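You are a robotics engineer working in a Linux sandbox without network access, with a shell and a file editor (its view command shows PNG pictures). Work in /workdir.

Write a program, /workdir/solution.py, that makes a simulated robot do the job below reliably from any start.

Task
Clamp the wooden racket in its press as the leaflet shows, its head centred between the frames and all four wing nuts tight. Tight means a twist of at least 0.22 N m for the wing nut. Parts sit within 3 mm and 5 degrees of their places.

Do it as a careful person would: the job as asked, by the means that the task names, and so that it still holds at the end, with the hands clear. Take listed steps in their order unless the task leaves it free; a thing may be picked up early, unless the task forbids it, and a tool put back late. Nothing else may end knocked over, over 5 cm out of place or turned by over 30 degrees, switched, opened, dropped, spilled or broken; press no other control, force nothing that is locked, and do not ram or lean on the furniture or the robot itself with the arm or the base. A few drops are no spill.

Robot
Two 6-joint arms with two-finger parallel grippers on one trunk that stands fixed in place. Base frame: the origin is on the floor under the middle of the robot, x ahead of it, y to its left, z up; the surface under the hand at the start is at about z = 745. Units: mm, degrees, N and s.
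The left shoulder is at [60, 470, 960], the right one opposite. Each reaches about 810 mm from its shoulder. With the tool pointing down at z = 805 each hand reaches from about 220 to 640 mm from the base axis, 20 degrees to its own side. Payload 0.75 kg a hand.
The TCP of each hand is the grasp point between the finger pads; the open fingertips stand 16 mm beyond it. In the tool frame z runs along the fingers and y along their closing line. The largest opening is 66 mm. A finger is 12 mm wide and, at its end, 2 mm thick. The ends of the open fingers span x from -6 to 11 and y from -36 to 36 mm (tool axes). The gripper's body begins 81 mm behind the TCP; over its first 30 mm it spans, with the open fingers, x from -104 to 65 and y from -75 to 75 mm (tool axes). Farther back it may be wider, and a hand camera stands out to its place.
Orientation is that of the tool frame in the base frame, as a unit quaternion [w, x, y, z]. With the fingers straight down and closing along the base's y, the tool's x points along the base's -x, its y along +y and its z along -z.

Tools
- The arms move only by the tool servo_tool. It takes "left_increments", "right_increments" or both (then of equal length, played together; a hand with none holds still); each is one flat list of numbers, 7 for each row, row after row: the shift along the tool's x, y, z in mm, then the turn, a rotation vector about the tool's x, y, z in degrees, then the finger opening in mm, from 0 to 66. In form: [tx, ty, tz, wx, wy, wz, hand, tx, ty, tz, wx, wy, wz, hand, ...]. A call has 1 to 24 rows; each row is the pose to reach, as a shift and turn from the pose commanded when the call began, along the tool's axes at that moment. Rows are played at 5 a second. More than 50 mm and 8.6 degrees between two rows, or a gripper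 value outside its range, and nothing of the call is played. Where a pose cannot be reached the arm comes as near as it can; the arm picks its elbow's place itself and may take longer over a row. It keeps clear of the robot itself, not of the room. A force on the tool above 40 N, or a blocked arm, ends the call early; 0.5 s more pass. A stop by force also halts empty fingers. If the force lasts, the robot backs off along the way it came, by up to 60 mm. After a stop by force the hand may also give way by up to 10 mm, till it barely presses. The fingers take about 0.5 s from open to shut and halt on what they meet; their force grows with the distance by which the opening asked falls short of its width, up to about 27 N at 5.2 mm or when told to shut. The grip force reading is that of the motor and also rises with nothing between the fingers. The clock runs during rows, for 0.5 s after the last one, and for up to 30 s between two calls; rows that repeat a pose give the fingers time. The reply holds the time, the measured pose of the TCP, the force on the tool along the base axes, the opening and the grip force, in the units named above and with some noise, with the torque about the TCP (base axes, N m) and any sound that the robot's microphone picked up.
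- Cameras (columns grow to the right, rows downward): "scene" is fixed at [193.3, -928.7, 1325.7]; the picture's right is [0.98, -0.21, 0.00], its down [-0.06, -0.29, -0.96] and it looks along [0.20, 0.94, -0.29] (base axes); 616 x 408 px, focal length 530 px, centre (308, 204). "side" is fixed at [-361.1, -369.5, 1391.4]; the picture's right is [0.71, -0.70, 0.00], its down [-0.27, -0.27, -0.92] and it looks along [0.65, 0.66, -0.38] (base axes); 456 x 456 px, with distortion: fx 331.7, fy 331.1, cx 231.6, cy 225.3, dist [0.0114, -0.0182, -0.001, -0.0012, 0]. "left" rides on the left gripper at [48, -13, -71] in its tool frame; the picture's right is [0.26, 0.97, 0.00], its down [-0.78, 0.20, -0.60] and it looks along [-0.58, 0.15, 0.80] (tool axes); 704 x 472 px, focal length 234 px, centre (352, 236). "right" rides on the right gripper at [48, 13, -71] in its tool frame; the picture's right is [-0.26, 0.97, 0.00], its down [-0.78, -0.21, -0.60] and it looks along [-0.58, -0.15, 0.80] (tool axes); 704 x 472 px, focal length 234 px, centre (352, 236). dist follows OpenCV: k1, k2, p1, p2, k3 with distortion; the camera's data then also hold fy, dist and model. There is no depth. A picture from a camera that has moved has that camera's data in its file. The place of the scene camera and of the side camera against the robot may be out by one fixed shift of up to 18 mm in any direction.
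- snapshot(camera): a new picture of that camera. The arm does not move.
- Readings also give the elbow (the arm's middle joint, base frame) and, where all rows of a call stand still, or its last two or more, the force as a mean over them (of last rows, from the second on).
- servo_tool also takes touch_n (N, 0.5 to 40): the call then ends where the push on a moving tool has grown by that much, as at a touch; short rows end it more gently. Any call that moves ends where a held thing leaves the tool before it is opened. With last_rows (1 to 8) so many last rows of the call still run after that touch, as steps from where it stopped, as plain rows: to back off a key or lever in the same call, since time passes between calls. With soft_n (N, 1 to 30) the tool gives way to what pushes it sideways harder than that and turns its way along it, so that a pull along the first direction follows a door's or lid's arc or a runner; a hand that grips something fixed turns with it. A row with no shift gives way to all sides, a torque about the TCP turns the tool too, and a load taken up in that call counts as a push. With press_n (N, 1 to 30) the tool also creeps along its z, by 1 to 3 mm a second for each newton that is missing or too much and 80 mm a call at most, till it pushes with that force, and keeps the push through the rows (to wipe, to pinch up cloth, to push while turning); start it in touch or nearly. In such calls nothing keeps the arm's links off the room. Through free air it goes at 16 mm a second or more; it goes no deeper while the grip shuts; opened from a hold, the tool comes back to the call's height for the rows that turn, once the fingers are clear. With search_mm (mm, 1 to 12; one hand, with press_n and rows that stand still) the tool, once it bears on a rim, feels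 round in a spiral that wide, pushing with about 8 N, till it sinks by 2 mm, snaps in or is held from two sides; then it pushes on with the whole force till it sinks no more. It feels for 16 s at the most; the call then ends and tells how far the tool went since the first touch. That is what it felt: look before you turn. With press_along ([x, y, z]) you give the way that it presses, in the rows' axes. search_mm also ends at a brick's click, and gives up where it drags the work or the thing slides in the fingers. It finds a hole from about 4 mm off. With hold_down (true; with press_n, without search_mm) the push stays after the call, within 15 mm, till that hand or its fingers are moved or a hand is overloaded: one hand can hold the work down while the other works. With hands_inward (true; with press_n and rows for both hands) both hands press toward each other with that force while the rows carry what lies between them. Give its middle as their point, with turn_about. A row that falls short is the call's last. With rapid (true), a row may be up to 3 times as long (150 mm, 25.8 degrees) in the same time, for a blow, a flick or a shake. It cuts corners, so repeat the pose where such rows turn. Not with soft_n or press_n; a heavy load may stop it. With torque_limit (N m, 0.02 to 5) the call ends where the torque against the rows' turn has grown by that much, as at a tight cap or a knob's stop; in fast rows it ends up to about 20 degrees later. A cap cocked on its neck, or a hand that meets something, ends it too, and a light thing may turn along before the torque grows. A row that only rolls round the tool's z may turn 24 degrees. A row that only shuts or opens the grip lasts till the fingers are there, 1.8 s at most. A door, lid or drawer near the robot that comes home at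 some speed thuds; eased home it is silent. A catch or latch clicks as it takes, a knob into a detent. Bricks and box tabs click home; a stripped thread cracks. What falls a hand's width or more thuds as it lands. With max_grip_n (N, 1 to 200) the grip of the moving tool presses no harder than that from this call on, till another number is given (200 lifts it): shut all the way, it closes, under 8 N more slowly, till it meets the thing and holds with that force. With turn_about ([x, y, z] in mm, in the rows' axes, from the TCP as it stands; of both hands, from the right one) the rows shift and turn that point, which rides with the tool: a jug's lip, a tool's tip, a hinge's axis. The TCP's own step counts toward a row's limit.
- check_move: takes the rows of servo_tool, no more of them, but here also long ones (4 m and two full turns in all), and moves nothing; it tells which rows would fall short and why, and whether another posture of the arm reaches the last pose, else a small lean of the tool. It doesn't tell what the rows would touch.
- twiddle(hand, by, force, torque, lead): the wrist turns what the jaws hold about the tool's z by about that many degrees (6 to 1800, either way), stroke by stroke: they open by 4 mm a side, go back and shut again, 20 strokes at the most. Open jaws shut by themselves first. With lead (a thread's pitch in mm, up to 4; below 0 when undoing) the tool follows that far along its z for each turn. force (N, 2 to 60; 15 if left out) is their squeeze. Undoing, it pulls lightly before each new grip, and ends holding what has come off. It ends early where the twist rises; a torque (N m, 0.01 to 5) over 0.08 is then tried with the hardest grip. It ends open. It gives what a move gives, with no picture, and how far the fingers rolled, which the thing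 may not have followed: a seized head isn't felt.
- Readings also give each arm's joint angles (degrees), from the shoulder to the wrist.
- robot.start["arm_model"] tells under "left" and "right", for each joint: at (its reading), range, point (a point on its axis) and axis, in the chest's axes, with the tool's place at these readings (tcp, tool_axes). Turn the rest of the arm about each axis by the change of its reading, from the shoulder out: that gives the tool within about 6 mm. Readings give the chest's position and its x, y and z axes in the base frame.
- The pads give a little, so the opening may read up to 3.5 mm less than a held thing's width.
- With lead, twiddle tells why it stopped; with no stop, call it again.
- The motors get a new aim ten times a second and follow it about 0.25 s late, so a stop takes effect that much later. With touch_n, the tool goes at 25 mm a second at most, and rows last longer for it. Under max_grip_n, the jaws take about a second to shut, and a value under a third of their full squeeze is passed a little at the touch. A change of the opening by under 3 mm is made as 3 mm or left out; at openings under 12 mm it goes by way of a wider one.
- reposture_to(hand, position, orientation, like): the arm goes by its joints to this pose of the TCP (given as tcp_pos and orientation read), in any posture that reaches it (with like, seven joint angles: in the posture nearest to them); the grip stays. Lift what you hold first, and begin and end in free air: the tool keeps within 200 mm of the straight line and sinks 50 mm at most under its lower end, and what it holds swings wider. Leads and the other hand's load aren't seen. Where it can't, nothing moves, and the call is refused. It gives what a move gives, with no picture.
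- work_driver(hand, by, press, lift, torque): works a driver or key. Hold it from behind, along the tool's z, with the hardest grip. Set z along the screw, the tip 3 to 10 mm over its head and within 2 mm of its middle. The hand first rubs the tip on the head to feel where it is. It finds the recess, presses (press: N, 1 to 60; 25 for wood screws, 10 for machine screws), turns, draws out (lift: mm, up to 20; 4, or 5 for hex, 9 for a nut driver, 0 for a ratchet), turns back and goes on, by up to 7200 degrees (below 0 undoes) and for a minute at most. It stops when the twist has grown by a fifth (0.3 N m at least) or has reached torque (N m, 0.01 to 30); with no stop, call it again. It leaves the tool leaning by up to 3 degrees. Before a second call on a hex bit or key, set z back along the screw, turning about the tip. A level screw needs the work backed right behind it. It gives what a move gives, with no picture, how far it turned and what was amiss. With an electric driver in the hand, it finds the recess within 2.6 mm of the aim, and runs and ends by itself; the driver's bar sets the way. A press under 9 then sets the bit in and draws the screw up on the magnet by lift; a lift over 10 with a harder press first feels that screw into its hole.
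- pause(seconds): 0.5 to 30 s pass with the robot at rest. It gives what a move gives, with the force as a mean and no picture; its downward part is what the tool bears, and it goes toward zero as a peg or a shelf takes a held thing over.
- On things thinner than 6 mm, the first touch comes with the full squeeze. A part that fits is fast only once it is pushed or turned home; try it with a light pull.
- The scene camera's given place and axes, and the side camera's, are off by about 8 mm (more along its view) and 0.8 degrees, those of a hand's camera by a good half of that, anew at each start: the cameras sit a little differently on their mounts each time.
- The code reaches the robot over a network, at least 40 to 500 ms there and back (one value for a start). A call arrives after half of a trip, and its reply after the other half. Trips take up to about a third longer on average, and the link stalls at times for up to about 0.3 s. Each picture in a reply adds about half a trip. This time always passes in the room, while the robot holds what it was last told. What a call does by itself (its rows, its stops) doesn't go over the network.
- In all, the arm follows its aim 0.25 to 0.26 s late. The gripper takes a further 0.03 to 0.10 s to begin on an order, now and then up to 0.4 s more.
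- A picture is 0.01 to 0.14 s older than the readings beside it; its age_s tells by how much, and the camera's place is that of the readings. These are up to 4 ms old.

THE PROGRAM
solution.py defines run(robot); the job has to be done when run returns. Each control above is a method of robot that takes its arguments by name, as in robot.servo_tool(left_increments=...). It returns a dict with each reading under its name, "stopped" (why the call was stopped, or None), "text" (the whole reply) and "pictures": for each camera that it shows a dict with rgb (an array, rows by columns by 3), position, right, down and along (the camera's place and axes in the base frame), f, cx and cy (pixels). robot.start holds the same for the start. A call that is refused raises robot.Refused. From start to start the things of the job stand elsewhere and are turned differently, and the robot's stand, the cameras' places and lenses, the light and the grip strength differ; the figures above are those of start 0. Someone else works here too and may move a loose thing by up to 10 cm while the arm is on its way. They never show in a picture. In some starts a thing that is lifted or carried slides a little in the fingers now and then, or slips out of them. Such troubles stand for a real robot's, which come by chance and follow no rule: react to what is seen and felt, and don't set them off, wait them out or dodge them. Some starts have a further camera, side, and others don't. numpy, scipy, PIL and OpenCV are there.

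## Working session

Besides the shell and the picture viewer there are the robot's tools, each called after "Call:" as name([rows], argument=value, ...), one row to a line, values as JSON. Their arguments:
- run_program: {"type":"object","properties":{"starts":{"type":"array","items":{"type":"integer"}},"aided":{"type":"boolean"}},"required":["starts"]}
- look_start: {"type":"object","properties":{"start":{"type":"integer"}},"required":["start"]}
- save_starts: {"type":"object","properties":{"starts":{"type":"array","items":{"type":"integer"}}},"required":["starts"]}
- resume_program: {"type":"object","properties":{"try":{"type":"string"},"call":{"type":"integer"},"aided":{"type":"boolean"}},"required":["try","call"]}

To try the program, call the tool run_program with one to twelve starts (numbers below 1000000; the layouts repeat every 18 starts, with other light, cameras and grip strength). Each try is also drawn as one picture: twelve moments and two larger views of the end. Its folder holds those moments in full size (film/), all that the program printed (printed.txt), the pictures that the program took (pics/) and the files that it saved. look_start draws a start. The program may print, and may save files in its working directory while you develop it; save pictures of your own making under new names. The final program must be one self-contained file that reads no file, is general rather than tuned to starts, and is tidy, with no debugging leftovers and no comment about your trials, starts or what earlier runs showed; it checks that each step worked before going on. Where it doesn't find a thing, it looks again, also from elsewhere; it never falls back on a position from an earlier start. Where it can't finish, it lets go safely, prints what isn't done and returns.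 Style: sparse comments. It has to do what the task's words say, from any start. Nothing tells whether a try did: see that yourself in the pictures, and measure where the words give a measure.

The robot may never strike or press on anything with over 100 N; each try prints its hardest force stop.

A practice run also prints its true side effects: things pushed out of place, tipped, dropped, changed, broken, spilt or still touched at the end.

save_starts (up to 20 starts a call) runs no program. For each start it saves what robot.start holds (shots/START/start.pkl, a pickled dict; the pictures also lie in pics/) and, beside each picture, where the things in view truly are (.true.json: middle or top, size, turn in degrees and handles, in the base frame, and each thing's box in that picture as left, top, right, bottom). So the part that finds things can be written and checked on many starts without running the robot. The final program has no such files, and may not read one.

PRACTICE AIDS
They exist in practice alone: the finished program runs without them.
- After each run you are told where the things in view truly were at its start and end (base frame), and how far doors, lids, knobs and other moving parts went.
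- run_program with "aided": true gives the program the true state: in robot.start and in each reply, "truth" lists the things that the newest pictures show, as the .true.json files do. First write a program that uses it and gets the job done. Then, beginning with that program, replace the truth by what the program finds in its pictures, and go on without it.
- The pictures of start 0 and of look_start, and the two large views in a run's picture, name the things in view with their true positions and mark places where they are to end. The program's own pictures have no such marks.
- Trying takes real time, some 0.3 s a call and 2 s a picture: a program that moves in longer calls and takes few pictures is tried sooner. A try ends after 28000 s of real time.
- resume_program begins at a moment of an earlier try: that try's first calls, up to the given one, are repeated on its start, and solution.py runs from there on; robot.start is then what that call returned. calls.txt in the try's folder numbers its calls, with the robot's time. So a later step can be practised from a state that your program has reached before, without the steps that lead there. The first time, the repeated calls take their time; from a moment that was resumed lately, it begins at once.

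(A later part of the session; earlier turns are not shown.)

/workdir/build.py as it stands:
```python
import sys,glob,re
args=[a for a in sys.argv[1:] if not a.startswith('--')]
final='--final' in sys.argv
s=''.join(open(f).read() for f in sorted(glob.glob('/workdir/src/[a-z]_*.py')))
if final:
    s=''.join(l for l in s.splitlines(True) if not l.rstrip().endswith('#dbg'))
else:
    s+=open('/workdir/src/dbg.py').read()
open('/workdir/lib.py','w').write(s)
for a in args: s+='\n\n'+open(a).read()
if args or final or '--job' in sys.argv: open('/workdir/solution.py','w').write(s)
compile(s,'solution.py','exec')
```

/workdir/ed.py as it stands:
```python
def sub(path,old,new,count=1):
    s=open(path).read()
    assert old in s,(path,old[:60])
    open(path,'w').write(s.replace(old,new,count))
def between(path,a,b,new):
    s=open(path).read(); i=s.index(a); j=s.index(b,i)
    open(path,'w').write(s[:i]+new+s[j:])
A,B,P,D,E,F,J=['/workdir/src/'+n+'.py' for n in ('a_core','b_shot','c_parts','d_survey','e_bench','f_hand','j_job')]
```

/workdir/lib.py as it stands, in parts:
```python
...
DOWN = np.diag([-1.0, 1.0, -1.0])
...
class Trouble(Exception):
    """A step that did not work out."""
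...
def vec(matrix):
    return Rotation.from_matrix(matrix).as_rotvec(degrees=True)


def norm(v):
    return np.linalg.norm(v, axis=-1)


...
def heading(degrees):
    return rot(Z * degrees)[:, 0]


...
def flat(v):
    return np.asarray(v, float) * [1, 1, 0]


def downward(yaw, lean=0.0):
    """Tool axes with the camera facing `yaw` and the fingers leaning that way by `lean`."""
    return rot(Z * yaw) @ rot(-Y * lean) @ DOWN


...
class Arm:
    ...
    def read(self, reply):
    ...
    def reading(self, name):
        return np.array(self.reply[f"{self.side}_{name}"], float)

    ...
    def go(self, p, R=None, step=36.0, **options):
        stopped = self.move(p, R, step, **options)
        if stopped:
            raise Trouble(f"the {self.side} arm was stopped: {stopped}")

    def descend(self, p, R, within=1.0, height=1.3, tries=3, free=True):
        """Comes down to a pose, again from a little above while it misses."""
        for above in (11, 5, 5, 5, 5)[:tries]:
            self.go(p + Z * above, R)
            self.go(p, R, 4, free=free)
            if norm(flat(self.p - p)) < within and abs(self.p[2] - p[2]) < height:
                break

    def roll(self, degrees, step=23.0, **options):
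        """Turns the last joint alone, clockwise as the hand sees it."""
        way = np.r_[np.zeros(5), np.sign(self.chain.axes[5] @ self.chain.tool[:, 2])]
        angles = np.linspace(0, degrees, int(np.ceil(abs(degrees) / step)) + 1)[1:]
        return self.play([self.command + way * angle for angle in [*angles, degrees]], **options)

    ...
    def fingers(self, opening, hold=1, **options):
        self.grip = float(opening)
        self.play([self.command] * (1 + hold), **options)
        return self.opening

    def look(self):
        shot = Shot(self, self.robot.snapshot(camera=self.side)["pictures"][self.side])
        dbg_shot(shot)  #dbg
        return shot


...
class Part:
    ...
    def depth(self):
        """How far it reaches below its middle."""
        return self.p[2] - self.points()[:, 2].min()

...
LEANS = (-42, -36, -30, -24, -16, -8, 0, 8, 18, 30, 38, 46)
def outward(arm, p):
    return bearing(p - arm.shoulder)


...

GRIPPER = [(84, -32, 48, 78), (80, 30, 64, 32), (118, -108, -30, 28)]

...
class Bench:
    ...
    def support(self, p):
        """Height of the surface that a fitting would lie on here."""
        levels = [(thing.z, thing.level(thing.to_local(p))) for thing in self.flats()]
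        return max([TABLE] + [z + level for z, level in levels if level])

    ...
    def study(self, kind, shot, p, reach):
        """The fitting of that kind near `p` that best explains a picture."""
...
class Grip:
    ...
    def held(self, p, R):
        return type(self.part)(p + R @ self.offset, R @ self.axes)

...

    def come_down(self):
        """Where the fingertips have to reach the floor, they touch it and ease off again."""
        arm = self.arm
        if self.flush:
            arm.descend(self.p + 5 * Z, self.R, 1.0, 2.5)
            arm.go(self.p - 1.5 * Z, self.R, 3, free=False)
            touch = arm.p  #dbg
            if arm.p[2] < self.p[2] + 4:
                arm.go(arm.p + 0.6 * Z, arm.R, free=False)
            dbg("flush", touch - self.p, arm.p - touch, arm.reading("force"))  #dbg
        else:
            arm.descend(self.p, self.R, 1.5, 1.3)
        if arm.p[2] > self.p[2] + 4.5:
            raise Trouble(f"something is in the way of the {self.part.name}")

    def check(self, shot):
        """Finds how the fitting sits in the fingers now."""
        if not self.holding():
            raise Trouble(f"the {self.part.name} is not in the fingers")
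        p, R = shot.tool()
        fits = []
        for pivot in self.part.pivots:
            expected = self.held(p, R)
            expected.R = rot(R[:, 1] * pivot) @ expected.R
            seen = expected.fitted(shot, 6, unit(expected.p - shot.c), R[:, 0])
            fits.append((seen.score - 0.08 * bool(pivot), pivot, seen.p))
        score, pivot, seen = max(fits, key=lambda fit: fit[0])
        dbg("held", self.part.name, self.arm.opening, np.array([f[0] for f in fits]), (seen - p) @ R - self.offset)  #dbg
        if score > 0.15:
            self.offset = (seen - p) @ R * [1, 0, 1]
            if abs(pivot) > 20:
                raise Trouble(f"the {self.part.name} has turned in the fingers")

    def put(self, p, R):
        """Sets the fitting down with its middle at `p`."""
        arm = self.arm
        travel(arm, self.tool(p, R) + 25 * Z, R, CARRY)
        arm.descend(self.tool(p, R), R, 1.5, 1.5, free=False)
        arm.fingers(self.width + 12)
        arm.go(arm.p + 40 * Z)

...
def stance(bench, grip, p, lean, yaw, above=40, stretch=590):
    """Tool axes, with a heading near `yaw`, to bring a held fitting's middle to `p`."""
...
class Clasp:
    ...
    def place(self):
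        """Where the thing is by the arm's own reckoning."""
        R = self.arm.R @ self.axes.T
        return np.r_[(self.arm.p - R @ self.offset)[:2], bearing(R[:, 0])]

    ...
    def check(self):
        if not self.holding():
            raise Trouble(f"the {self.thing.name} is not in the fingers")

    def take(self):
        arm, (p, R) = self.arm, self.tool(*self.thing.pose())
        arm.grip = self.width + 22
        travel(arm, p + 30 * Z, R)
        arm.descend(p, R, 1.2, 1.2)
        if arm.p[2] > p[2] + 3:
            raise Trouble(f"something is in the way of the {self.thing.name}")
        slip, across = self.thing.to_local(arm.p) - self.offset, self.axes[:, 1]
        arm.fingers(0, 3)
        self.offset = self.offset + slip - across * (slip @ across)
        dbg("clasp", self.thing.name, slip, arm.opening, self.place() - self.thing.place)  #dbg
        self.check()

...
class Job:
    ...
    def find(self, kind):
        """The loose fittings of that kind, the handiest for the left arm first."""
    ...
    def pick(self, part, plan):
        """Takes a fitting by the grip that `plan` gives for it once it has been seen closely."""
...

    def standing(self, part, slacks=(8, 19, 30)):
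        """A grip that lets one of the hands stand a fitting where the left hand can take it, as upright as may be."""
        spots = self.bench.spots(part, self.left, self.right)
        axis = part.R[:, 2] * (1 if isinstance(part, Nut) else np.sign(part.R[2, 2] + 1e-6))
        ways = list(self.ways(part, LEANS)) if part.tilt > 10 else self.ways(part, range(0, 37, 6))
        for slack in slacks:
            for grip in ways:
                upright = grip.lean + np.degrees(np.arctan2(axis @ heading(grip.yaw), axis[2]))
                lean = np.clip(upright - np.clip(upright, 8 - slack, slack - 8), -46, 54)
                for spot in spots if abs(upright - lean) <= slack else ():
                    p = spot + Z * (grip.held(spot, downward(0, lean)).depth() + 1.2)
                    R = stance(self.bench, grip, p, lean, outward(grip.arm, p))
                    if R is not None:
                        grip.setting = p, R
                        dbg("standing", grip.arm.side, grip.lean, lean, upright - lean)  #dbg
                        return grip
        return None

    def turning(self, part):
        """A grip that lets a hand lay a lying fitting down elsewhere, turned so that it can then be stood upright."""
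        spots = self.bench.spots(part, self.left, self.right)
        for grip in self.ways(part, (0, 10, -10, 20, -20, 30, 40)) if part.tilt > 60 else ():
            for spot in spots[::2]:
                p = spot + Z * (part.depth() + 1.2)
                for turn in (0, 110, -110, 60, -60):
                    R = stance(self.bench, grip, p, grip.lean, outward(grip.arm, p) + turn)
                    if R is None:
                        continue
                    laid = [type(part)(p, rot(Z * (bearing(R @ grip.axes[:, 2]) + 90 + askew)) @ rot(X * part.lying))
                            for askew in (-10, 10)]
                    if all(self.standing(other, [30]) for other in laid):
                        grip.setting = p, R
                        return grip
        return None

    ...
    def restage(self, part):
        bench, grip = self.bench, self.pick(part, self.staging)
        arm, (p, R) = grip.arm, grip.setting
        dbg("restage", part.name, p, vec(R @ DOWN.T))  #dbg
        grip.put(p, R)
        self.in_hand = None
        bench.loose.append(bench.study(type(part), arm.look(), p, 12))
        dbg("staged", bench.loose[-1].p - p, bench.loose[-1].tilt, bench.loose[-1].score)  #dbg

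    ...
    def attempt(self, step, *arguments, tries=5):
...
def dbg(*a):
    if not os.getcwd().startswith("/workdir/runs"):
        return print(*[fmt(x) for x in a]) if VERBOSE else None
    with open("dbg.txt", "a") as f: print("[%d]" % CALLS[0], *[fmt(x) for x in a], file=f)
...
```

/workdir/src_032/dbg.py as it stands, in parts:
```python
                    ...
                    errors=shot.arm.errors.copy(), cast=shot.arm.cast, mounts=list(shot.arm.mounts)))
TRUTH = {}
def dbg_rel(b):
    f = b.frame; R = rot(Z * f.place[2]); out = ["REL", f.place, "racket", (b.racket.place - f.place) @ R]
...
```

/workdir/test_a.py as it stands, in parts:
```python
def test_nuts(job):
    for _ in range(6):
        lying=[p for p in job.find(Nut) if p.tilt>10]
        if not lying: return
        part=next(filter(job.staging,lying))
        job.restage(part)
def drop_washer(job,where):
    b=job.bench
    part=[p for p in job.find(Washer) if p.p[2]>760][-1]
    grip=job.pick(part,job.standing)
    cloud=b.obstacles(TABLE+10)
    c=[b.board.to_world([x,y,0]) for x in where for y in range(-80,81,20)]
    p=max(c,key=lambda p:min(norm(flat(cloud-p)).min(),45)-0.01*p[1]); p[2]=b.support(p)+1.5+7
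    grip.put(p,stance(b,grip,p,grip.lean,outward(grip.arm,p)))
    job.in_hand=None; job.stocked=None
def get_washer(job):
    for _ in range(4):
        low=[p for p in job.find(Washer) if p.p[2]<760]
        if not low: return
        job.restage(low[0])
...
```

```bash
cd /workdir && python3 - <<'E'
from ed import *
sub(E,'GRIPPER = [','# Blocks of the gripper: distance behind the fingertips, span along x, half width.\nGRIPPER = [')
s=open('test_a.py').read()
s=s.replace("    part=[p for p in job.find(Washer) if p.p[2]>760][-1]\n","    part=[p for p in job.find(Washer) if p.p[2]>762][-1]\n")
s=s.replace("""    p=max(c,key=lambda p:min(norm(flat(cloud-p)).min(),45)-0.01*p[1]); p[2]=b.support(p)+1.5+7
    grip.put(p,stance(b,grip,p,grip.lean,outward(grip.arm,p)))
""","""    for p in sorted(c,key=lambda p:-min(norm(flat(cloud-p)).min(),45)+0.01*p[1]):
        p[2]=b.support(p)+1.5+7
        R=stance(b,grip,p,grip.lean,outward(grip.arm,p))
        if R is not None: break
    grip.put(p,R)
""").replace("p.p[2]<760","p.p[2]<762").replace("range(6):","range(8):")
open('test_a.py','w').write(s)
E
python3 build.py test_a.py
```

```text
(no output)
```

Call:
run_program(starts=[2,10,5,17,13,9])

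```text
start 2: the program ran to its end; ended at 214 s after 102 calls; force stops 0; side effects: none; picture: runs/034_start2/film.png
truly, at the start (base frame, mm): studded press frame middle [510.0, 258.0, 768.0], turned -91.0 degrees; wooden racket middle [362.0, 376.0, 756.0], turned -91.0 degrees; top press frame middle [698.0, 599.0, 759.0], turned -80.0 degrees; black spacer middle [319.0, -180.0, 759.0], turned -130.0 degrees; steel washer middle [357.0, -10.0, 763.0], turned 91.0 degrees; black spacer middle [485.0, -100.0, 750.0], turned -60.0 degrees; steel washer middle [358.0, -66.0, 763.0], turned 91.0 degrees; black spacer middle [487.0, -20.0, 750.0], turned 152.0 degrees; steel washer middle [360.0, -122.0, 763.0], turned 91.0 degrees; black spacer middle [522.0, -143.0, 750.0], turned -120.0 degrees; steel washer middle [361.0, -178.0, 763.0], turned 91.0 degrees; wing nut middle [418.0, -22.0, 761.0], turned 145.0 degrees; wing nut middle [416.0, -64.0, 764.0], turned -179.0 degrees; wing nut middle [418.0, -120.0, 764.0], turned -179.0 degrees; wing nut middle [419.0, -176.0, 764.0], turned -179.0 degrees; fittings board middle [359.0, -94.0, 753.0], turned -89.0 degrees
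truly, at the end (base frame, mm): studded press frame middle [510.0, 258.0, 768.0], turned -91.0 degrees; wooden racket middle [362.0, 376.0, 756.0], turned -91.0 degrees; top press frame middle [698.0, 599.0, 759.0], turned -80.0 degrees; black spacer middle [322.0, -180.0, 759.0], turned -131.0 degrees; steel washer middle [361.0, -11.0, 763.0], turned 91.0 degrees; black spacer middle [485.0, -100.0, 750.0], turned -60.0 degrees; steel washer middle [362.0, -67.0, 763.0], turned 91.0 degrees; black spacer middle [487.0, -20.0, 750.0], turned 152.0 degrees; steel washer middle [363.0, -123.0, 763.0], turned 91.0 degrees; black spacer middle [522.0, -143.0, 750.0], turned -120.0 degrees; steel washer middle [364.0, -179.0, 763.0], turned 91.0 degrees; wing nut middle [420.0, -40.0, 761.0], turned 79.0 degrees; wing nut middle [420.0, -67.0, 764.0], turned -177.0 degrees; wing nut middle [421.0, -122.0, 764.0], turned -179.0 degrees; wing nut middle [421.0, -178.0, 764.0], turned -179.0 degrees; red scrap tray middle [541.0, -425.0, 759.0], turned -90.0 degrees
Gave up, as . Not done: n, d, g.

start 10: the program ran to its end; ended at 312 s after 156 calls; force stops 0; side effects: none; picture: runs/034_start10/film.png
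truly, at the start (base frame, mm): studded press frame middle [531.0, 153.0, 768.0], turned -90.0 degrees; wooden racket middle [381.0, 269.0, 756.0], turned -90.0 degrees; top press frame middle [663.0, 498.0, 759.0], turned -78.0 degrees; black spacer middle [517.0, -195.0, 750.0], turned -41.0 degrees; steel washer middle [376.0, -111.0, 763.0], turned 90.0 degrees; black spacer middle [316.0, -167.0, 759.0], turned 90.0 degrees; steel washer middle [376.0, -167.0, 763.0], turned 90.0 degrees; black spacer middle [496.0, -110.0, 750.0], turned 109.0 degrees; steel washer middle [376.0, -223.0, 763.0], turned 90.0 degrees; black spacer middle [316.0, -279.0, 759.0], turned 90.0 degrees; steel washer middle [376.0, -279.0, 763.0], turned 90.0 degrees; wing nut middle [434.0, -111.0, 764.0], turned -180.0 degrees; wing nut middle [451.0, -185.0, 761.0], turned 116.0 degrees; wing nut middle [434.0, -223.0, 764.0], turned -180.0 degrees; wing nut middle [434.0, -279.0, 764.0], turned -180.0 degrees; fittings board middle [376.0, -195.0, 753.0], turned -90.0 degrees
truly, at the end (base frame, mm): studded press frame middle [531.0, 153.0, 768.0], turned -90.0 degrees; wooden racket middle [381.0, 269.0, 756.0], turned -90.0 degrees; top press frame middle [663.0, 498.0, 759.0], turned -78.0 degrees; black spacer middle [517.0, -195.0, 750.0], turned -41.0 degrees; steel washer middle [376.0, -111.0, 763.0], turned 90.0 degrees; black spacer middle [316.0, -167.0, 759.0], turned 90.0 degrees; steel washer middle [376.0, -167.0, 763.0], turned 90.0 degrees; black spacer middle [496.0, -110.0, 750.0], turned 109.0 degrees; steel washer middle [376.0, -223.0, 763.0], turned 90.0 degrees; black spacer middle [316.0, -279.0, 759.0], turned 90.0 degrees; steel washer middle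 [516.0, -274.0, 746.0], turned -8.0 degrees; wing nut middle [434.0, -111.0, 764.0], turned -180.0 degrees; wing nut middle [321.0, -122.0, 764.0], turned 170.0 degrees; wing nut middle [434.0, -223.0, 764.0], turned -180.0 degrees; wing nut middle [434.0, -279.0, 764.0], turned -180.0 degrees; fittings board middle [376.0, -195.0, 753.0], turned -90.0 degrees

start 5: the program ran to its end; ended at 339 s after 160 calls; force stops 0; side effects: none; picture: runs/034_start5/film.png
truly, at the start (base frame, mm): studded press frame middle [471.0, 312.0, 768.0], turned -91.0 degrees; wooden racket middle [324.0, 432.0, 756.0], turned -91.0 degrees; top press frame middle [571.0, 635.0, 759.0], turned -90.0 degrees; black spacer middle [290.0, 29.0, 759.0], turned 3.0 degrees; steel washer middle [326.0, 39.0, 763.0], turned 90.0 degrees; black spacer middle [462.0, 15.0, 750.0], turned -136.0 degrees; steel washer middle [326.0, -17.0, 763.0], turned 90.0 degrees; black spacer middle [279.0, -15.0, 759.0], turned -156.0 degrees; steel washer middle [326.0, -73.0, 763.0], turned 90.0 degrees; black spacer middle [467.0, -45.0, 750.0], turned 99.0 degrees; steel washer middle [326.0, -129.0, 763.0], turned 90.0 degrees; wing nut middle [406.0, 33.0, 761.0], turned -134.0 degrees; wing nut middle [402.0, -27.0, 761.0], turned 113.0 degrees; wing nut middle [384.0, -73.0, 764.0], turned 180.0 degrees; wing nut middle [384.0, -129.0, 764.0], turned 180.0 degrees; fittings board middle [326.0, -45.0, 753.0], turned -90.0 degrees
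truly, at the end (base frame, mm): studded press frame middle [471.0, 312.0, 768.0], turned -91.0 degrees; wooden racket middle [324.0, 432.0, 756.0], turned -91.0 degrees; top press frame middle [571.0, 635.0, 759.0], turned -90.0 degrees; black spacer middle [290.0, 29.0, 759.0], turned 3.0 degrees; steel washer middle [326.0, 39.0, 763.0], turned 90.0 degrees; black spacer middle [462.0, 15.0, 750.0], turned -136.0 degrees; steel washer middle [326.0, -17.0, 763.0], turned 90.0 degrees; black spacer middle [279.0, -15.0, 759.0], turned -156.0 degrees; steel washer middle [326.0, -73.0, 763.0], turned 90.0 degrees; black spacer middle [467.0, -45.0, 750.0], turned 99.0 degrees; steel washer middle [326.0, -129.0, 763.0], turned 90.0 degrees; wing nut middle [380.0, 20.0, 764.0], turned -55.0 degrees; wing nut middle [254.0, -81.0, 760.0], turned 176.0 degrees; wing nut middle [384.0, -73.0, 764.0], turned -180.0 degrees; wing nut middle [384.0, -129.0, 764.0], turned -180.0 degrees; red scrap tray middle [491.0, -375.0, 759.0], turned -90.0 degrees
Gave up, as . Not done: n, d, g.

start 17: the program ran to its end; ended at 433 s after 208 calls; force stops 0; side effects: none; picture: runs/034_start17/film.png
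truly, at the start (base frame, mm): studded press frame middle [520.0, 214.0, 768.0], turned -89.0 degrees; wooden racket middle [369.0, 328.0, 756.0], turned -89.0 degrees; top press frame middle [683.0, 524.0, 759.0], turned -76.0 degrees; black spacer middle [512.0, -161.0, 750.0], turned -23.0 degrees; steel washer middle [376.0, -61.0, 763.0], turned 90.0 degrees; black spacer middle [318.0, -140.0, 759.0], turned 62.0 degrees; steel washer middle [376.0, -117.0, 763.0], turned 90.0 degrees; black spacer middle [323.0, -213.0, 759.0], turned 75.0 degrees; steel washer middle [376.0, -173.0, 763.0], turned 90.0 degrees; black spacer middle [512.0, -119.0, 750.0], turned 90.0 degrees; steel washer middle [376.0, -229.0, 763.0], turned 90.0 degrees; wing nut middle [424.0, -80.0, 761.0], turned 0.0 degrees; wing nut middle [425.0, -134.0, 761.0], turned 108.0 degrees; wing nut middle [434.0, -173.0, 764.0], turned 180.0 degrees; wing nut middle [434.0, -229.0, 764.0], turned 180.0 degrees; fittings board middle [376.0, -145.0, 753.0], turned -90.0 degrees
truly, at the end (base frame, mm): studded press frame middle [520.0, 214.0, 768.0], turned -89.0 degrees; wooden racket middle [369.0, 328.0, 756.0], turned -89.0 degrees; top press frame middle [683.0, 524.0, 759.0], turned -76.0 degrees; black spacer middle [512.0, -161.0, 750.0], turned -23.0 degrees; steel washer middle [362.0, -61.0, 760.0], turned 89.0 degrees; black spacer middle [318.0, -140.0, 759.0], turned 62.0 degrees; steel washer middle [376.0, -117.0, 763.0], turned 90.0 degrees; black spacer middle [323.0, -213.0, 759.0], turned 75.0 degrees; steel washer middle [505.0, -225.0, 746.0], turned 30.0 degrees; black spacer middle [512.0, -119.0, 750.0], turned 90.0 degrees; steel washer middle [375.0,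 -62.0, 766.0], turned 65.0 degrees; wing nut middle [310.0, 6.0, 755.0], turned 6.0 degrees; wing nut middle [310.0, 50.0, 755.0], turned -171.0 degrees; wing nut middle [434.0, -173.0, 764.0], turned -180.0 degrees; wing nut middle [434.0, -229.0, 764.0], turned -180.0 degrees; red scrap tray middle [541.0, -475.0, 759.0], turned -90.0 degrees

start 13: the program ran to its end; ended at 422 s after 182 calls; force stops 0; side effects: none; picture: runs/034_start13/film.png
truly, at the start (base frame, mm): studded press frame middle [458.0, 218.0, 768.0], turned -89.0 degrees; wooden racket middle [307.0, 333.0, 756.0], turned -89.0 degrees; top press frame middle [598.0, 540.0, 759.0], turned -74.0 degrees; black spacer middle [427.0, -67.0, 755.0], turned 15.0 degrees; steel washer middle [326.0, -61.0, 763.0], turned 90.0 degrees; black spacer middle [480.0, -94.0, 750.0], turned 161.0 degrees; steel washer middle [326.0, -117.0, 763.0], turned 90.0 degrees; black spacer middle [281.0, -130.0, 759.0], turned -175.0 degrees; steel washer middle [326.0, -173.0, 763.0], turned 90.0 degrees; black spacer middle [475.0, -148.0, 750.0], turned 176.0 degrees; steel washer middle [326.0, -229.0, 763.0], turned 90.0 degrees; wing nut middle [384.0, -61.0, 764.0], turned -180.0 degrees; wing nut middle [375.0, -135.0, 761.0], turned -126.0 degrees; wing nut middle [384.0, -173.0, 764.0], turned 180.0 degrees; wing nut middle [376.0, -238.0, 761.0], turned -89.0 degrees; fittings board middle [326.0, -145.0, 753.0], turned -90.0 degrees
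truly, at the end (base frame, mm): studded press frame middle [458.0, 218.0, 768.0], turned -89.0 degrees; wooden racket middle [307.0, 333.0, 756.0], turned -89.0 degrees; top press frame middle [598.0, 540.0, 759.0], turned -74.0 degrees; black spacer middle [428.0, -67.0, 755.0], turned 18.0 degrees; steel washer middle [326.0, -60.0, 763.0], turned 90.0 degrees; black spacer middle [480.0, -94.0, 750.0], turned 161.0 degrees; steel washer middle [326.0, -116.0, 763.0], turned 90.0 degrees; black spacer middle [281.0, -129.0, 759.0], turned -175.0 degrees; steel washer middle [326.0, -172.0, 763.0], turned 90.0 degrees; black spacer middle [475.0, -148.0, 750.0], turned 176.0 degrees; steel washer middle [456.0, -225.0, 746.0], turned 22.0 degrees; wing nut middle [384.0, -60.0, 764.0], turned 180.0 degrees; wing nut middle [373.0, 21.0, 755.0], turned 102.0 degrees; wing nut middle [384.0, -172.0, 764.0], turned 180.0 degrees; wing nut middle [267.0, -68.0, 764.0], turned -149.0 degrees; red scrap tray middle [491.0, -475.0, 759.0], turned -90.0 degrees

start 9: the program ran to its end; ended at 542 s after 266 calls; force stops 0; side effects: none; picture: runs/034_start9/film.png
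truly, at the start (base frame, mm): studded press frame middle [524.0, 266.0, 768.0], turned -89.0 degrees; wooden racket middle [373.0, 380.0, 756.0], turned -89.0 degrees; top press frame middle [638.0, 607.0, 759.0], turned -80.0 degrees; black spacer middle [475.0, -22.0, 755.0], turned 124.0 degrees; steel washer middle [373.0, -21.0, 763.0], turned 95.0 degrees; black spacer middle [318.0, -64.0, 759.0], turned 109.0 degrees; steel washer middle [378.0, -77.0, 763.0], turned 95.0 degrees; black spacer middle [518.0, -38.0, 750.0], turned 86.0 degrees; steel washer middle [383.0, -133.0, 763.0], turned 95.0 degrees; black spacer middle [328.0, -194.0, 759.0], turned 95.0 degrees; steel washer middle [388.0, -189.0, 763.0], turned 95.0 degrees; wing nut middle [431.0, -16.0, 764.0], turned -175.0 degrees; wing nut middle [444.0, -74.0, 761.0], turned 56.0 degrees; wing nut middle [441.0, -128.0, 764.0], turned -175.0 degrees; wing nut middle [465.0, -176.0, 761.0], turned -47.0 degrees; fittings board middle [381.0, -105.0, 753.0], turned -85.0 degrees
truly, at the end (base frame, mm): studded press frame middle [524.0, 266.0, 768.0], turned -89.0 degrees; wooden racket middle [373.0, 380.0, 756.0], turned -89.0 degrees; top press frame middle [638.0, 607.0, 759.0], turned -80.0 degrees; black spacer middle [475.0, -22.0, 755.0], turned 126.0 degrees; steel washer middle [373.0, -21.0, 763.0], turned 95.0 degrees; black spacer middle [318.0, -63.0, 759.0], turned 109.0 degrees; steel washer middle [378.0, -77.0, 763.0], turned 95.0 degrees; black spacer middle [518.0, -38.0, 750.0], turned 86.0 degrees; steel washer middle [383.0, -133.0, 763.0], turned 95.0 degrees; black spacer middle [329.0, -194.0, 759.0], turned 95.0 degrees; steel washer middle [387.0, -175.0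, 763.0], turned 66.0 degrees; wing nut middle [431.0, -16.0, 764.0], turned -175.0 degrees; wing nut middle [308.0, 74.0, 755.0], turned -173.0 degrees; wing nut middle [441.0, -127.0, 764.0], turned -175.0 degrees; wing nut middle [463.0, -175.0, 761.0], turned -48.0 degrees; red scrap tray middle [541.0, -425.0, 759.0], turned -90.0 degrees
```

```bash
cd /workdir && cat > nl.py <<'E'
import re,sys,glob,numpy as np
for f in sorted(glob.glob(f'/workdir/runs/{sys.argv[1]}*/dbg.txt')):
    print('==',f.split('/')[3]); cur=''; last=''
    for l in open(f):
        l=re.sub(r' +',' ',l.strip()).replace('[ ','[').replace(' ]',']'); n,_,l=l.partition(' ')
        A=lambda k:np.array(re.findall(r'\[(.*?)\]',l)[k].split(),float)
        if len(sys.argv)>2 and l.startswith(('close','held')) and sys.argv[2] not in l: cur=''; continue
        if l.startswith('close'):
            t=l.split('] ')[-1].split(); cur='%s %s %s t%d %s %s/%s'%(n,l[6:8],A(0).astype(int).tolist(),float(t[0]),t[3][0],t[4].split('.')[0],t[5]); last=''
        elif not cur and not l.startswith('TROUBLE'): continue
        elif l.startswith('standing'): last=' stand(%s)'%','.join(x.split('.')[0] for x in l.split()[2:])
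        elif l.startswith('flush'): cur+=' fl%.1f,%.1f,F%d'%(A(0)[2],A(1)[2],A(2)[2])
        elif l.startswith('shut'): cur+=' sh%s %s'%(np.round(A(0),1).tolist(),l.split()[-1][:4])
        elif l.startswith('restage'): cur+=last+'->%s'%A(0).astype(int).tolist()
        elif l.startswith('staged'): print(cur,'=',A(0)[:2].astype(int).tolist(),'t'+l.split()[-2].split('.')[0],l.split()[-1]); cur=''
        elif l.startswith('TROUBLE'): print(cur,n,l[8:100]); cur=''
E
python3 nl.py 034
```

```text
== 034_start10
[54] wi [442, -190, 761] t90 r 26/-8 fl1.4,0.1,F-1 sh[1.0, 0.7, 1.7] 33.8 stand(-8,54,28)->[313, -119, 767] = [0, -5] t0 0.61
[109] wa [318, -219, 755] t0 r 45/0 fl0.4,0.4,F-3 sh[0.9, -0.4, 1.6] 20.9 stand(0,0,0)->[366, -269, 764] = [0, 0] t0 0.72
== 034_start13
[55] wi [400, -127, 761] t90 r 146/-30 fl1.6,0.3,F-2 sh[0.7, 1.5, 2.2] 33.8 stand(-30,54,6)->[395, 30, 756] = [0, 0] t0 0.76
[81] wi [404, -227, 761] t90 r -178/-30 fl1.0,0.2,F-1 sh[0.6, -0.2, 1.4] 34.0 stand(-30,54,6)->[290, -60, 765] = [1, -2] t0 0.67
[135] wa [303, -216, 755] t0 r 45/0 fl0.4,1.1,F-2 sh[0.2, 0.8, 1.9] 20.6 stand(0,0,0)->[352, -206, 764] = [1, 0] t0 0.78
== 034_start17
[54] wi [434, -75, 761] t90 r -86/-30 fl1.4,1.3,F-2 sh[4.7, 2.2, 8.6] 0.00 [65] test_nuts the wing nut is not in the fingers
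[80] wi [409, -10, 750] t115 r -90/-36 fl1.6,1.1,F-2 sh[2.2, 2.6, 4.0] 34.6 stand(-36,54,25)->[320, 15, 758] = [0, -5] t0 0.66
[104] wi [436, -131, 761] t90 r 14/-8 fl1.4,0.7,F-2 sh[2.0, 2.2, 2.5] 33.9 stand(-8,54,28)->[320, 60, 758] = [0, -7] t0 0.68
[163] wa [336, -80, 755] t0 r 60/0 fl0.6,0.8,F-3 sh[-0.2, 0.7, 1.8] 20.8 stand(0,0,0)->[386, -56, 764] = [0, 0] t0 0.58
== 034_start2
[54] wi [418, -24, 761] t90 r 54/10 fl4.2,0.0,F7 sh[6.2, -0.0, 4.1] 0.00 [62] test_nuts the wing nut is not in the fingers
 [73] test_nuts Traceback (most recent call last):
 [82] test_nuts Traceback (most recent call last):
 [91] test_nuts Traceback (most recent call last):
 [100] test_nuts Traceback (most recent call last):
== 034_start5
[55] wi [396, 16, 761] t90 l 314/18 fl1.0,0.3,F-1 sh[0.9, -0.6, 1.2] 34.0 stand(18,-46,-26)->[365, 0, 767] = [4, 5] t0 0.46
[80] wi [392, -46, 761] t90 r 22/0 fl1.5,1.8,F0 sh[1.8, 2.7, 3.7] 33.2 stand(-36,54,25)->[260, -75, 762] = [-5, 1] t90 0.71
[101] wi [253, -71, 761] t90 l 66/-30 fl1.7,1.1,F-3 sh[3.2, -5.6, 12.4] 0.00 [112] test_nuts the wing nut is not in the fingers
 [131] test_nuts Traceback (most recent call last):
 [140] test_nuts Traceback (most recent call last):
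 [149] test_nuts Traceback (most recent call last):
 [158] test_nuts Traceback (most recent call last):
== 034_start9
[54] wi [440, -81, 761] t90 r -34/-8 fl0.7,1.3,F-1 sh[1.7, 0.3, 2.7] 33.6 [61] test_nuts the right arm was stopped: stopped in row 1 (right hand): the held thing left the 
[77] wi [406, -84, 761] t90 r -174/-30 fl1.3,0.7,F-2 sh[2.1, 4.0, 8.2] 0.00 [86] test_nuts the wing nut is not in the fingers
[100] wi [419, -71, 759] t115 r 330/0 fl0.4,0.6,F-3 sh[2.5, 3.1, 3.2] 34.7 stand(-36,54,25)->[305, 30, 752] = [0, 0] t115 0.66
[122] wi [304, 29, 750] t115 r -58/-36 fl3.0,1.8,F-2 [127] test_nuts something is in the way of the wing nut
[148] wi [305, 29, 752] t90 r -58/-42 fl0.8,0.8,F-2 sh[0.6, 1.0, 2.4] 34.7 stand(-30,54,6)->[305, 75, 756] = [2, -6] t0 0.71
[203] wa [328, -135, 755] t0 r 45/0 fl0.7,0.1,F-2 sh[-0.5, -0.5, 1.2] 20.4 stand(0,0,0)->[383, -180, 764] = [0, 0] t0 0.75
[247] wa [521, -179, 746] t0 r 30/0 fl0.8,0.3,F-2 sh[2.0, 1.6, 2.0] 20.7 stand(0,0,0)->[383, -180, 764] = [0, 0] t0 0.76
```

```bash
cd /workdir && python3 - <<'E'
from ed import *
between(F,'    def come_down(self):','    def check(self, shot):','''    def come_down(self):
        if self.flush:
            self.arm.alight(self.p, self.R)
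        else:
            self.arm.descend(self.p, self.R, 1.5, 1.3)
        if self.arm.p[2] > self.p[2] + 5:
            raise Trouble(f"something is in the way of the {self.part.name}")

''')
sub(A,'''    def roll(self''','''    def alight(self, p, R):
        """Comes down near a pose until the fingertips bear lightly on what is below."""
        for _ in range(3):
            self.descend(p + 6 * Z, R, 1.0, 2.5)
            idle = self.reading("force")[2]
            for lower in (0, 1.2, 2.4):
                self.go(p - lower * Z, R, 3, free=False)
                push, short = self.reading("force")[2] - idle, self.p[2] - p[2] + lower
                dbg("alight", lower, short, push, idle)  #dbg
                if push + short > 2.5:
                    break
            if short < 2.5:
                return
            p = p + Z * (short - lower - 1)

    def roll(self''')
between(J,'    def standing(self, part','    def turning(','''    def standing(self, part, slacks=(21, 30)):
        """A grip that lets one of the hands set a fitting down so nearly upright that it rights itself."""
        spots = self.bench.spots(part, self.left, self.right)
        axis = part.R[:, 2] * (1 if isinstance(part, Nut) else np.sign(part.R[2, 2] + 1e-6))
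        ways = list(self.ways(part, LEANS)) if part.tilt > 10 else self.ways(part, range(0, 37, 6))
        for slack in slacks:
            for grip in ways:
                upright = grip.lean + np.degrees(np.arctan2(axis @ heading(grip.yaw), axis[2]))
                for lean in dict.fromkeys(np.clip(upright, low, high) for low, high in ((-46, 54), (-32, 44))):
                    for spot in spots if abs(upright - lean) <= slack else ():
                        p = spot + Z * (grip.held(spot, downward(0, lean)).depth() + 1.2)
                        R = stance(self.bench, grip, p, lean, outward(grip.arm, p))
                        if R is not None:
                            grip.setting = p, R
                            return grip
        return None

''')
sub(J,'dbg("restage", part.name, p, vec(R @ DOWN.T))','dbg("restage", part.name, p, grip.held(p, R).tilt, np.degrees(np.arccos(-R[2, 2])))')
sub(J,'''        arm.fingers(0, 3)
        grip.offset''','''        arm.look() if grip.flush else 0  #dbg
        arm.fingers(0, 3, **EXTRA)
        arm.look() if grip.flush else 0  #dbg
        grip.offset''')
sub('src/dbg.py','TRUTH = {}','TRUTH = {}\nEXTRA = {}')
E
cat > test_b.py <<'E'
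def trial(job,i):
    b=job.bench; rng=np.random.default_rng(i+int(b.board.place[0]*100))
    lying=[p for p in job.find(Nut) if p.tilt>10]
    EXTRA['max_grip_n']=[200,9][i%2]
    want=[0,-16,-34][(i//2)%3]
    leans=sorted(LEANS,key=lambda l:abs(l-want))
    def plan(part):
        for lean in leans:
            for grip in job.ways(part,[lean]): return grip
    part=next(filter(plan,lying[::(-1)**(i//3)]),None)
    if part is None: dbg("TRIAL none"); return
    dbg("TRIAL",i,EXTRA['max_grip_n'])
    grip=job.pick(part,plan); arm=grip.arm
    spots=b.spots(part,job.left,job.right)[-5:]
    for k in rng.permutation(len(spots)):
        lean=min(grip.lean+grip.part.tilt-84,30)
        p=spots[k]+Z*(grip.held(spots[k],downward(0,lean)).depth()+1.0)
        R=stance(b,grip,p,lean,outward(arm,p)+rng.choice([-100,100,-70,70]))
        if R is not None: break
    else: p,R=part.p,grip.R
    dbg("restage", part.name, p, grip.held(p, R).tilt, 0)
    grip.put(p,R); job.in_hand=None
    b.loose.append(b.study(Nut,arm.look(),p,12))
    dbg("staged", b.loose[-1].p - p, b.loose[-1].tilt, b.loose[-1].score)
def safe(job,i):
    try: job.attempt(trial,job,i,tries=1)
    except Exception: pass
Job.plan=lambda s:[("s",s.survey)]+[("t",safe,s,i) for i in range(14)]
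E
python3 build.py test_b.py
cat > nl.py <<'E'
import re,sys,glob,numpy as np
for f in sorted(glob.glob(f'/workdir/runs/{sys.argv[1]}*/dbg.txt')):
    print('==',f.split('/')[3]); cur=''; tag=''
    for l in open(f):
        l=re.sub(r' +',' ',l.strip()).replace('[ ','[').replace(' ]',']'); n,_,l=l.partition(' ')
        A=lambda k:np.array(re.findall(r'\[(.*?)\]',l)[k].split(),float)
        if l.startswith('TRIAL'): tag='F'+l.split()[-1]; continue
        if len(sys.argv)>2 and l.startswith('close') and sys.argv[2] not in l: cur=''; continue
        if l.startswith('close'):
            t=l.split('] ')[-1].split(); cur='%s%s %s t%d %s%s'%(n,tag,l[6:8],float(t[0]),t[3][0],t[5])
        elif not cur and not l.startswith('TROUBLE'): continue
        elif l.startswith('alight'): cur+=' a%.0f/%.0f'%tuple(map(float,l.split()[2:4]))
        elif l.startswith('shut'): cur+=' sh%s %s'%(','.join('%.0f'%v for v in A(0)),l.split()[-1][:4])
        elif l.startswith('restage'): cur+=' ->r%.0f'%float(l.split()[-2])
        elif l.startswith('staged'): print(cur,'= %.0fmm'%np.hypot(*A(0)[:2]),'t'+l.split()[-2].split('.')[0]); cur=''
        elif l.startswith('TROUBLE'): print(cur,'XX',l.split(' ',2)[2][-45:]); cur=''
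E
```

```text
(no output)
```

Call:
run_program(starts=[2,5,17,9])

```text
start 2: the program ran to its end; ended at 500 s after 257 calls; force stops 0; side effects: none; picture: runs/035_start2/film.png
truly, at the start (base frame, mm): studded press frame middle [510.0, 258.0, 768.0], turned -91.0 degrees; wooden racket middle [362.0, 376.0, 756.0], turned -91.0 degrees; top press frame middle [698.0, 599.0, 759.0], turned -80.0 degrees; black spacer middle [319.0, -180.0, 759.0], turned -130.0 degrees; steel washer middle [357.0, -10.0, 763.0], turned 91.0 degrees; black spacer middle [485.0, -100.0, 750.0], turned -60.0 degrees; steel washer middle [358.0, -66.0, 763.0], turned 91.0 degrees; black spacer middle [487.0, -20.0, 750.0], turned 152.0 degrees; steel washer middle [360.0, -122.0, 763.0], turned 91.0 degrees; black spacer middle [522.0, -143.0, 750.0], turned -120.0 degrees; steel washer middle [361.0, -178.0, 763.0], turned 91.0 degrees; wing nut middle [418.0, -22.0, 761.0], turned 145.0 degrees; wing nut middle [416.0, -64.0, 764.0], turned -179.0 degrees; wing nut middle [418.0, -120.0, 764.0], turned -179.0 degrees; wing nut middle [419.0, -176.0, 764.0], turned -179.0 degrees; fittings board middle [359.0, -94.0, 753.0], turned -89.0 degrees
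truly, at the end (base frame, mm): studded press frame middle [510.0, 258.0, 768.0], turned -91.0 degrees; wooden racket middle [362.0, 376.0, 756.0], turned -91.0 degrees; top press frame middle [698.0, 599.0, 759.0], turned -80.0 degrees; black spacer middle [321.0, -168.0, 759.0], turned -131.0 degrees; steel washer middle [366.0, 2.0, 763.0], turned 91.0 degrees; black spacer middle [485.0, -100.0, 750.0], turned -60.0 degrees; steel washer middle [364.0, -56.0, 763.0], turned 89.0 degrees; black spacer middle [487.0, -20.0, 750.0], turned 152.0 degrees; steel washer middle [365.0, -110.0, 763.0], turned 89.0 degrees; black spacer middle [522.0, -143.0, 750.0], turned -120.0 degrees; steel washer middle [364.0, -166.0, 763.0], turned 92.0 degrees; wing nut middle [280.0, -22.0, 764.0], turned 18.0 degrees; wing nut middle [423.0, -55.0, 764.0], turned 180.0 degrees; wing nut middle [423.0, -111.0, 764.0], turned 180.0 degrees; wing nut middle [422.0, -167.0, 764.0], turned 180.0 degrees; red scrap tray middle [541.0, -425.0, 759.0], turned -90.0 degrees

start 5: the program ran to its end; ended at 764 s after 396 calls; force stops 0; side effects: none; picture: runs/035_start5/film.png
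truly, at the start (base frame, mm): studded press frame middle [471.0, 312.0, 768.0], turned -91.0 degrees; wooden racket middle [324.0, 432.0, 756.0], turned -91.0 degrees; top press frame middle [571.0, 635.0, 759.0], turned -90.0 degrees; black spacer middle [290.0, 29.0, 759.0], turned 3.0 degrees; steel washer middle [326.0, 39.0, 763.0], turned 90.0 degrees; black spacer middle [462.0, 15.0, 750.0], turned -136.0 degrees; steel washer middle [326.0, -17.0, 763.0], turned 90.0 degrees; black spacer middle [279.0, -15.0, 759.0], turned -156.0 degrees; steel washer middle [326.0, -73.0, 763.0], turned 90.0 degrees; black spacer middle [467.0, -45.0, 750.0], turned 99.0 degrees; steel washer middle [326.0, -129.0, 763.0], turned 90.0 degrees; wing nut middle [406.0, 33.0, 761.0], turned -134.0 degrees; wing nut middle [402.0, -27.0, 761.0], turned 113.0 degrees; wing nut middle [384.0, -73.0, 764.0], turned 180.0 degrees; wing nut middle [384.0, -129.0, 764.0], turned 180.0 degrees; fittings board middle [326.0, -45.0, 753.0], turned -90.0 degrees
truly, at the end (base frame, mm): studded press frame middle [471.0, 312.0, 768.0], turned -91.0 degrees; wooden racket middle [324.0, 432.0, 756.0], turned -91.0 degrees; top press frame middle [571.0, 635.0, 759.0], turned -90.0 degrees; black spacer middle [294.0, 31.0, 759.0], turned 3.0 degrees; steel washer middle [329.0, 40.0, 763.0], turned 90.0 degrees; black spacer middle [462.0, 15.0, 750.0], turned -136.0 degrees; steel washer middle [329.0, -16.0, 763.0], turned 90.0 degrees; black spacer middle [283.0, -14.0, 759.0], turned -155.0 degrees; steel washer middle [330.0, -72.0, 763.0], turned 90.0 degrees; black spacer middle [467.0, -45.0, 750.0], turned 99.0 degrees; steel washer middle [330.0, -127.0, 763.0],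 turned 90.0 degrees; wing nut middle [398.0, -33.0, 761.0], turned -138.0 degrees; wing nut middle [379.0, -3.0, 761.0], turned -102.0 degrees; wing nut middle [387.0, -72.0, 764.0], turned -180.0 degrees; wing nut middle [388.0, -128.0, 764.0], turned 180.0 degrees; red scrap tray middle [491.0, -375.0, 759.0], turned -90.0 degrees

start 17: the program ran to its end; ended at 755 s after 392 calls; force stops 0; side effects: none; picture: runs/035_start17/film.png
truly, at the start (base frame, mm): studded press frame middle [520.0, 214.0, 768.0], turned -89.0 degrees; wooden racket middle [369.0, 328.0, 756.0], turned -89.0 degrees; top press frame middle [683.0, 524.0, 759.0], turned -76.0 degrees; black spacer middle [512.0, -161.0, 750.0], turned -23.0 degrees; steel washer middle [376.0, -61.0, 763.0], turned 90.0 degrees; black spacer middle [318.0, -140.0, 759.0], turned 62.0 degrees; steel washer middle [376.0, -117.0, 763.0], turned 90.0 degrees; black spacer middle [323.0, -213.0, 759.0], turned 75.0 degrees; steel washer middle [376.0, -173.0, 763.0], turned 90.0 degrees; black spacer middle [512.0, -119.0, 750.0], turned 90.0 degrees; steel washer middle [376.0, -229.0, 763.0], turned 90.0 degrees; wing nut middle [424.0, -80.0, 761.0], turned 0.0 degrees; wing nut middle [425.0, -134.0, 761.0], turned 108.0 degrees; wing nut middle [434.0, -173.0, 764.0], turned 180.0 degrees; wing nut middle [434.0, -229.0, 764.0], turned 180.0 degrees; fittings board middle [376.0, -145.0, 753.0], turned -90.0 degrees
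truly, at the end (base frame, mm): studded press frame middle [520.0, 214.0, 768.0], turned -89.0 degrees; wooden racket middle [369.0, 328.0, 756.0], turned -89.0 degrees; top press frame middle [683.0, 524.0, 759.0], turned -76.0 degrees; black spacer middle [512.0, -161.0, 750.0], turned -23.0 degrees; steel washer middle [375.0, -61.0, 763.0], turned 90.0 degrees; black spacer middle [317.0, -140.0, 759.0], turned 62.0 degrees; steel washer middle [375.0, -117.0, 763.0], turned 90.0 degrees; black spacer middle [323.0, -213.0, 759.0], turned 75.0 degrees; steel washer middle [375.0, -173.0, 763.0], turned 90.0 degrees; black spacer middle [512.0, -119.0, 750.0], turned 90.0 degrees; steel washer middle [376.0, -229.0, 763.0], turned 90.0 degrees; wing nut middle [316.0, 124.0, 752.0], turned -43.0 degrees; wing nut middle [323.0, -64.0, 761.0], turned 39.0 degrees; wing nut middle [433.0, -173.0, 764.0], turned -180.0 degrees; wing nut middle [433.0, -229.0, 764.0], turned -180.0 degrees; red scrap tray middle [541.0, -475.0, 759.0], turned -90.0 degrees

start 9: the program ran to its end; ended at 721 s after 397 calls; force stops 0; side effects: none; picture: runs/035_start9/film.png
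truly, at the start (base frame, mm): studded press frame middle [524.0, 266.0, 768.0], turned -89.0 degrees; wooden racket middle [373.0, 380.0, 756.0], turned -89.0 degrees; top press frame middle [638.0, 607.0, 759.0], turned -80.0 degrees; black spacer middle [475.0, -22.0, 755.0], turned 124.0 degrees; steel washer middle [373.0, -21.0, 763.0], turned 95.0 degrees; black spacer middle [318.0, -64.0, 759.0], turned 109.0 degrees; steel washer middle [378.0, -77.0, 763.0], turned 95.0 degrees; black spacer middle [518.0, -38.0, 750.0], turned 86.0 degrees; steel washer middle [383.0, -133.0, 763.0], turned 95.0 degrees; black spacer middle [328.0, -194.0, 759.0], turned 95.0 degrees; steel washer middle [388.0, -189.0, 763.0], turned 95.0 degrees; wing nut middle [431.0, -16.0, 764.0], turned -175.0 degrees; wing nut middle [444.0, -74.0, 761.0], turned 56.0 degrees; wing nut middle [441.0, -128.0, 764.0], turned -175.0 degrees; wing nut middle [465.0, -176.0, 761.0], turned -47.0 degrees; fittings board middle [381.0, -105.0, 753.0], turned -85.0 degrees
truly, at the end (base frame, mm): studded press frame middle [524.0, 266.0, 768.0], turned -89.0 degrees; wooden racket middle [373.0, 380.0, 756.0], turned -89.0 degrees; top press frame middle [638.0, 607.0, 759.0], turned -80.0 degrees; black spacer middle [484.0, -23.0, 754.0], turned 95.0 degrees; steel washer middle [376.0, -18.0, 763.0], turned 95.0 degrees; black spacer middle [321.0, -59.0, 759.0], turned 109.0 degrees; steel washer middle [381.0, -73.0, 763.0], turned 95.0 degrees; black spacer middle [518.0, -38.0, 750.0], turned 86.0 degrees; steel washer middle [386.0, -129.0, 763.0], turned 95.0 degrees; black spacer middle [331.0, -190.0, 759.0], turned 95.0 degrees; steel washer middle [390.0, -185.0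, 763.0], turned 95.0 degrees; wing nut middle [434.0, -13.0, 764.0], turned -179.0 degrees; wing nut middle [336.0, -147.0, 760.0], turned 69.0 degrees; wing nut middle [444.0, -124.0, 764.0], turned -175.0 degrees; wing nut middle [307.0, -25.0, 761.0], turned -146.0 degrees; red scrap tray middle [541.0, -425.0, 759.0], turned -90.0 degrees
```

```bash
cd /workdir && python3 nl.py 035
```

```text
== 035_start17
[54]F200 wi t90 r0 a1/2 sh1,0,1 33.0 ->r96 = 6mm t115
[77]F9 wi t115 r0 a1/3 sh0,1,0 35.5 ->r85 = 5mm t115
[102]F200 wi t115 r-16 a1/2 sh0,1,1 34.6 ->r84 = 3mm t115
[125]F9 wi t90 r-16 a1/6 sh0,1,2 34.6 ->r84 = 1mm t90
[151]F200 wi t90 r-36 a1/2 sh0,-0,1 34.2 ->r96 = 1mm t90
[175]F9 wi t90 r-36 a2/1 a2/2 sh1,1,1 34.2 ->r96 = 0mm t90
[197]F200 wi t115 l0 a0/1 a0/5 sh0,0,-1 34.6 ->r145 = 5mm t90
[220]F9 wi t90 l0 a1/0 a1/-1 a2/3 sh0,-1,-1 33.9 ->r84 = 5mm t115
[246]F200 wi t115 l-16 a0/-0 a1/-4 a2/6 sh-1,-1,-0 34.6 ->r84 = 3mm t115
[272]F9 wi t90 r-16 a1/4 sh0,-0,1 34.6 ->r84 = 5mm t115
[294]F200 wi t115 r-36 a2/1 sh2,1,2 34.6 ->r146 = 7mm t90
[318]F9 wi t90 r-36 a1/-2 a2/0 a3/4 a1/1 a2/2 sh-1,1,0 34.6 ->r96 = 1mm t90
[345]F200 wi t115 l0 a-0/0 a1/3 sh1,-1,-1 34.6 ->r85 = 2mm t115
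[371]F9 wi t115 l0 a-1/4 sh1,0,-1 35.2 ->r145 = 7mm t90
== 035_start2
[54]F200 wi t90 r8 a4/2 a2/-0 a2/3 sh2,-0,4 32.5 ->r84 = 6mm t90
[89]F9 wi t90 r0 a4/4 a1/2 sh0,1,3 33.5 ->r84 = 5mm t90
[129]F200 wi t90 r-16 a3/4 a1/1 a2/2 sh1,1,3 0.00 XX the wing nut is not in the fingers
[168]F9 wi t90 r-16 a3/9 a1/2 sh6,-2,3 35.0 ->r96 = 2mm t115
[192]F200 wi t115 r-36 a3/3 a1/2 sh1,0,3 34.7 ->r146 = 5mm t90
[218]F9 wi t90 r-36 a3/4 a1/3 sh2,3,3 34.1 ->r96 XX l; the commanded pose is now the measured one
== 035_start5
[55]F200 wi t90 l0 a1/4 sh-3,-2,1 33.5 ->r96 = 5mm t90
[77]F9 wi t90 r0 a1/2 sh1,-0,1 33.8 ->r84 = 2mm t0
[98]F200 wi t90 r-16 a2/4 sh0,0,2 34.0 ->r96 = 2mm t90
[121]F9 wi t115 r-16 a2/2 sh2,1,2 34.6 ->r146 = 3mm t115
[144]F200 wi t115 r-36 a2/1 sh0,1,2 34.6 XX l; the commanded pose is now the measured one
[172]F9 wi t90 r-30 a2/4 sh-0,2,2 34.6 ->r84 = 5mm t115
[195]F200 wi t115 l0 a1/5 sh-0,-1,1 34.3 ->r145 = 4mm t90
[216]F9 wi t90 l0 a1/3 sh0,0,1 34.8 ->r96 = 2mm t90
[239]F200 wi t90 r-16 a2/5 sh-1,2,2 34.0 ->r84 = 4mm t115
[267]F9 wi t90 r-16 a2/2 sh2,2,1 35.1 ->r96 = 3mm t115
[292]F200 wi t115 r-36 a2/3 sh2,1,1 34.6 ->r84 = 5mm t115
[315]F9 wi t115 r-36 a1/4 sh1,1,1 35.4 ->r146 = 8mm t90
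[337]F200 wi t115 l0 a2/-0 a2/0 sh-1,-1,1 34.6 ->r85 = 5mm t115
[375]F9 wi t115 r-30 a2/3 sh1,2,2 35.1 ->r146 = 5mm t90
== 035_start9
[54]F200 wi t90 r0 a0/1 a2/0 a3/-3 a2/0 a2/2 sh0,0,0 33.0 XX the wing nut has turned in the fingers
[92]F9 wi t90 r0 a1/3 sh0,-0,0 33.6 ->r84 = 4mm t115
[111]F200 wi t115 r-16 a1/4 sh0,0,1 34.7 ->r84 = 1mm t0
[134]F9 wi t90 r-16 a1/4 sh0,-0,1 34.7 ->r96 = 1mm t90
[155]F200 wi t90 r-36 a1/-1 a2/2 sh1,1,1 34.4 ->r96 = 0mm t90
[175]F9 wi t90 r-36 a1/1 sh2,1,1 34.7 ->r96 = 1mm t90
[199]F200 wi t90 r0 a1/-1 a2/3 sh0,-0,0 32.8 ->r84 = 4mm t115
[225]F9 wi t115 r0 a1/-1 a2/0 a3/1 a1/0 a2/8 sh0,0,0 35.3 ->r145 = 7mm t90
[263]F200 wi t90 r-16 a1/1 a2/4 sh-0,0,1 34.2 ->r96 = 1mm t90
[289]F9 wi t90 r-16 a1/4 sh0,1,1 33.0 ->r96 = 3mm t90
[311]F200 wi t90 r-30 a1/1 a2/3 sh1,1,1 33.9 ->r84 = 5mm t115
[332]F9 wi t115 r-24 a1/2 a2/3 sh1,2,1 35.3 ->r146 = 7mm t90
[356]F200 wi t90 r0 a1/1 a1/4 sh-0,1,0 33.6 ->r84 = 1mm t90
[377]F9 wi t90 r0 a1/1 a1/7 sh-1,1,0 33.9 ->r84 = 0mm t90
```

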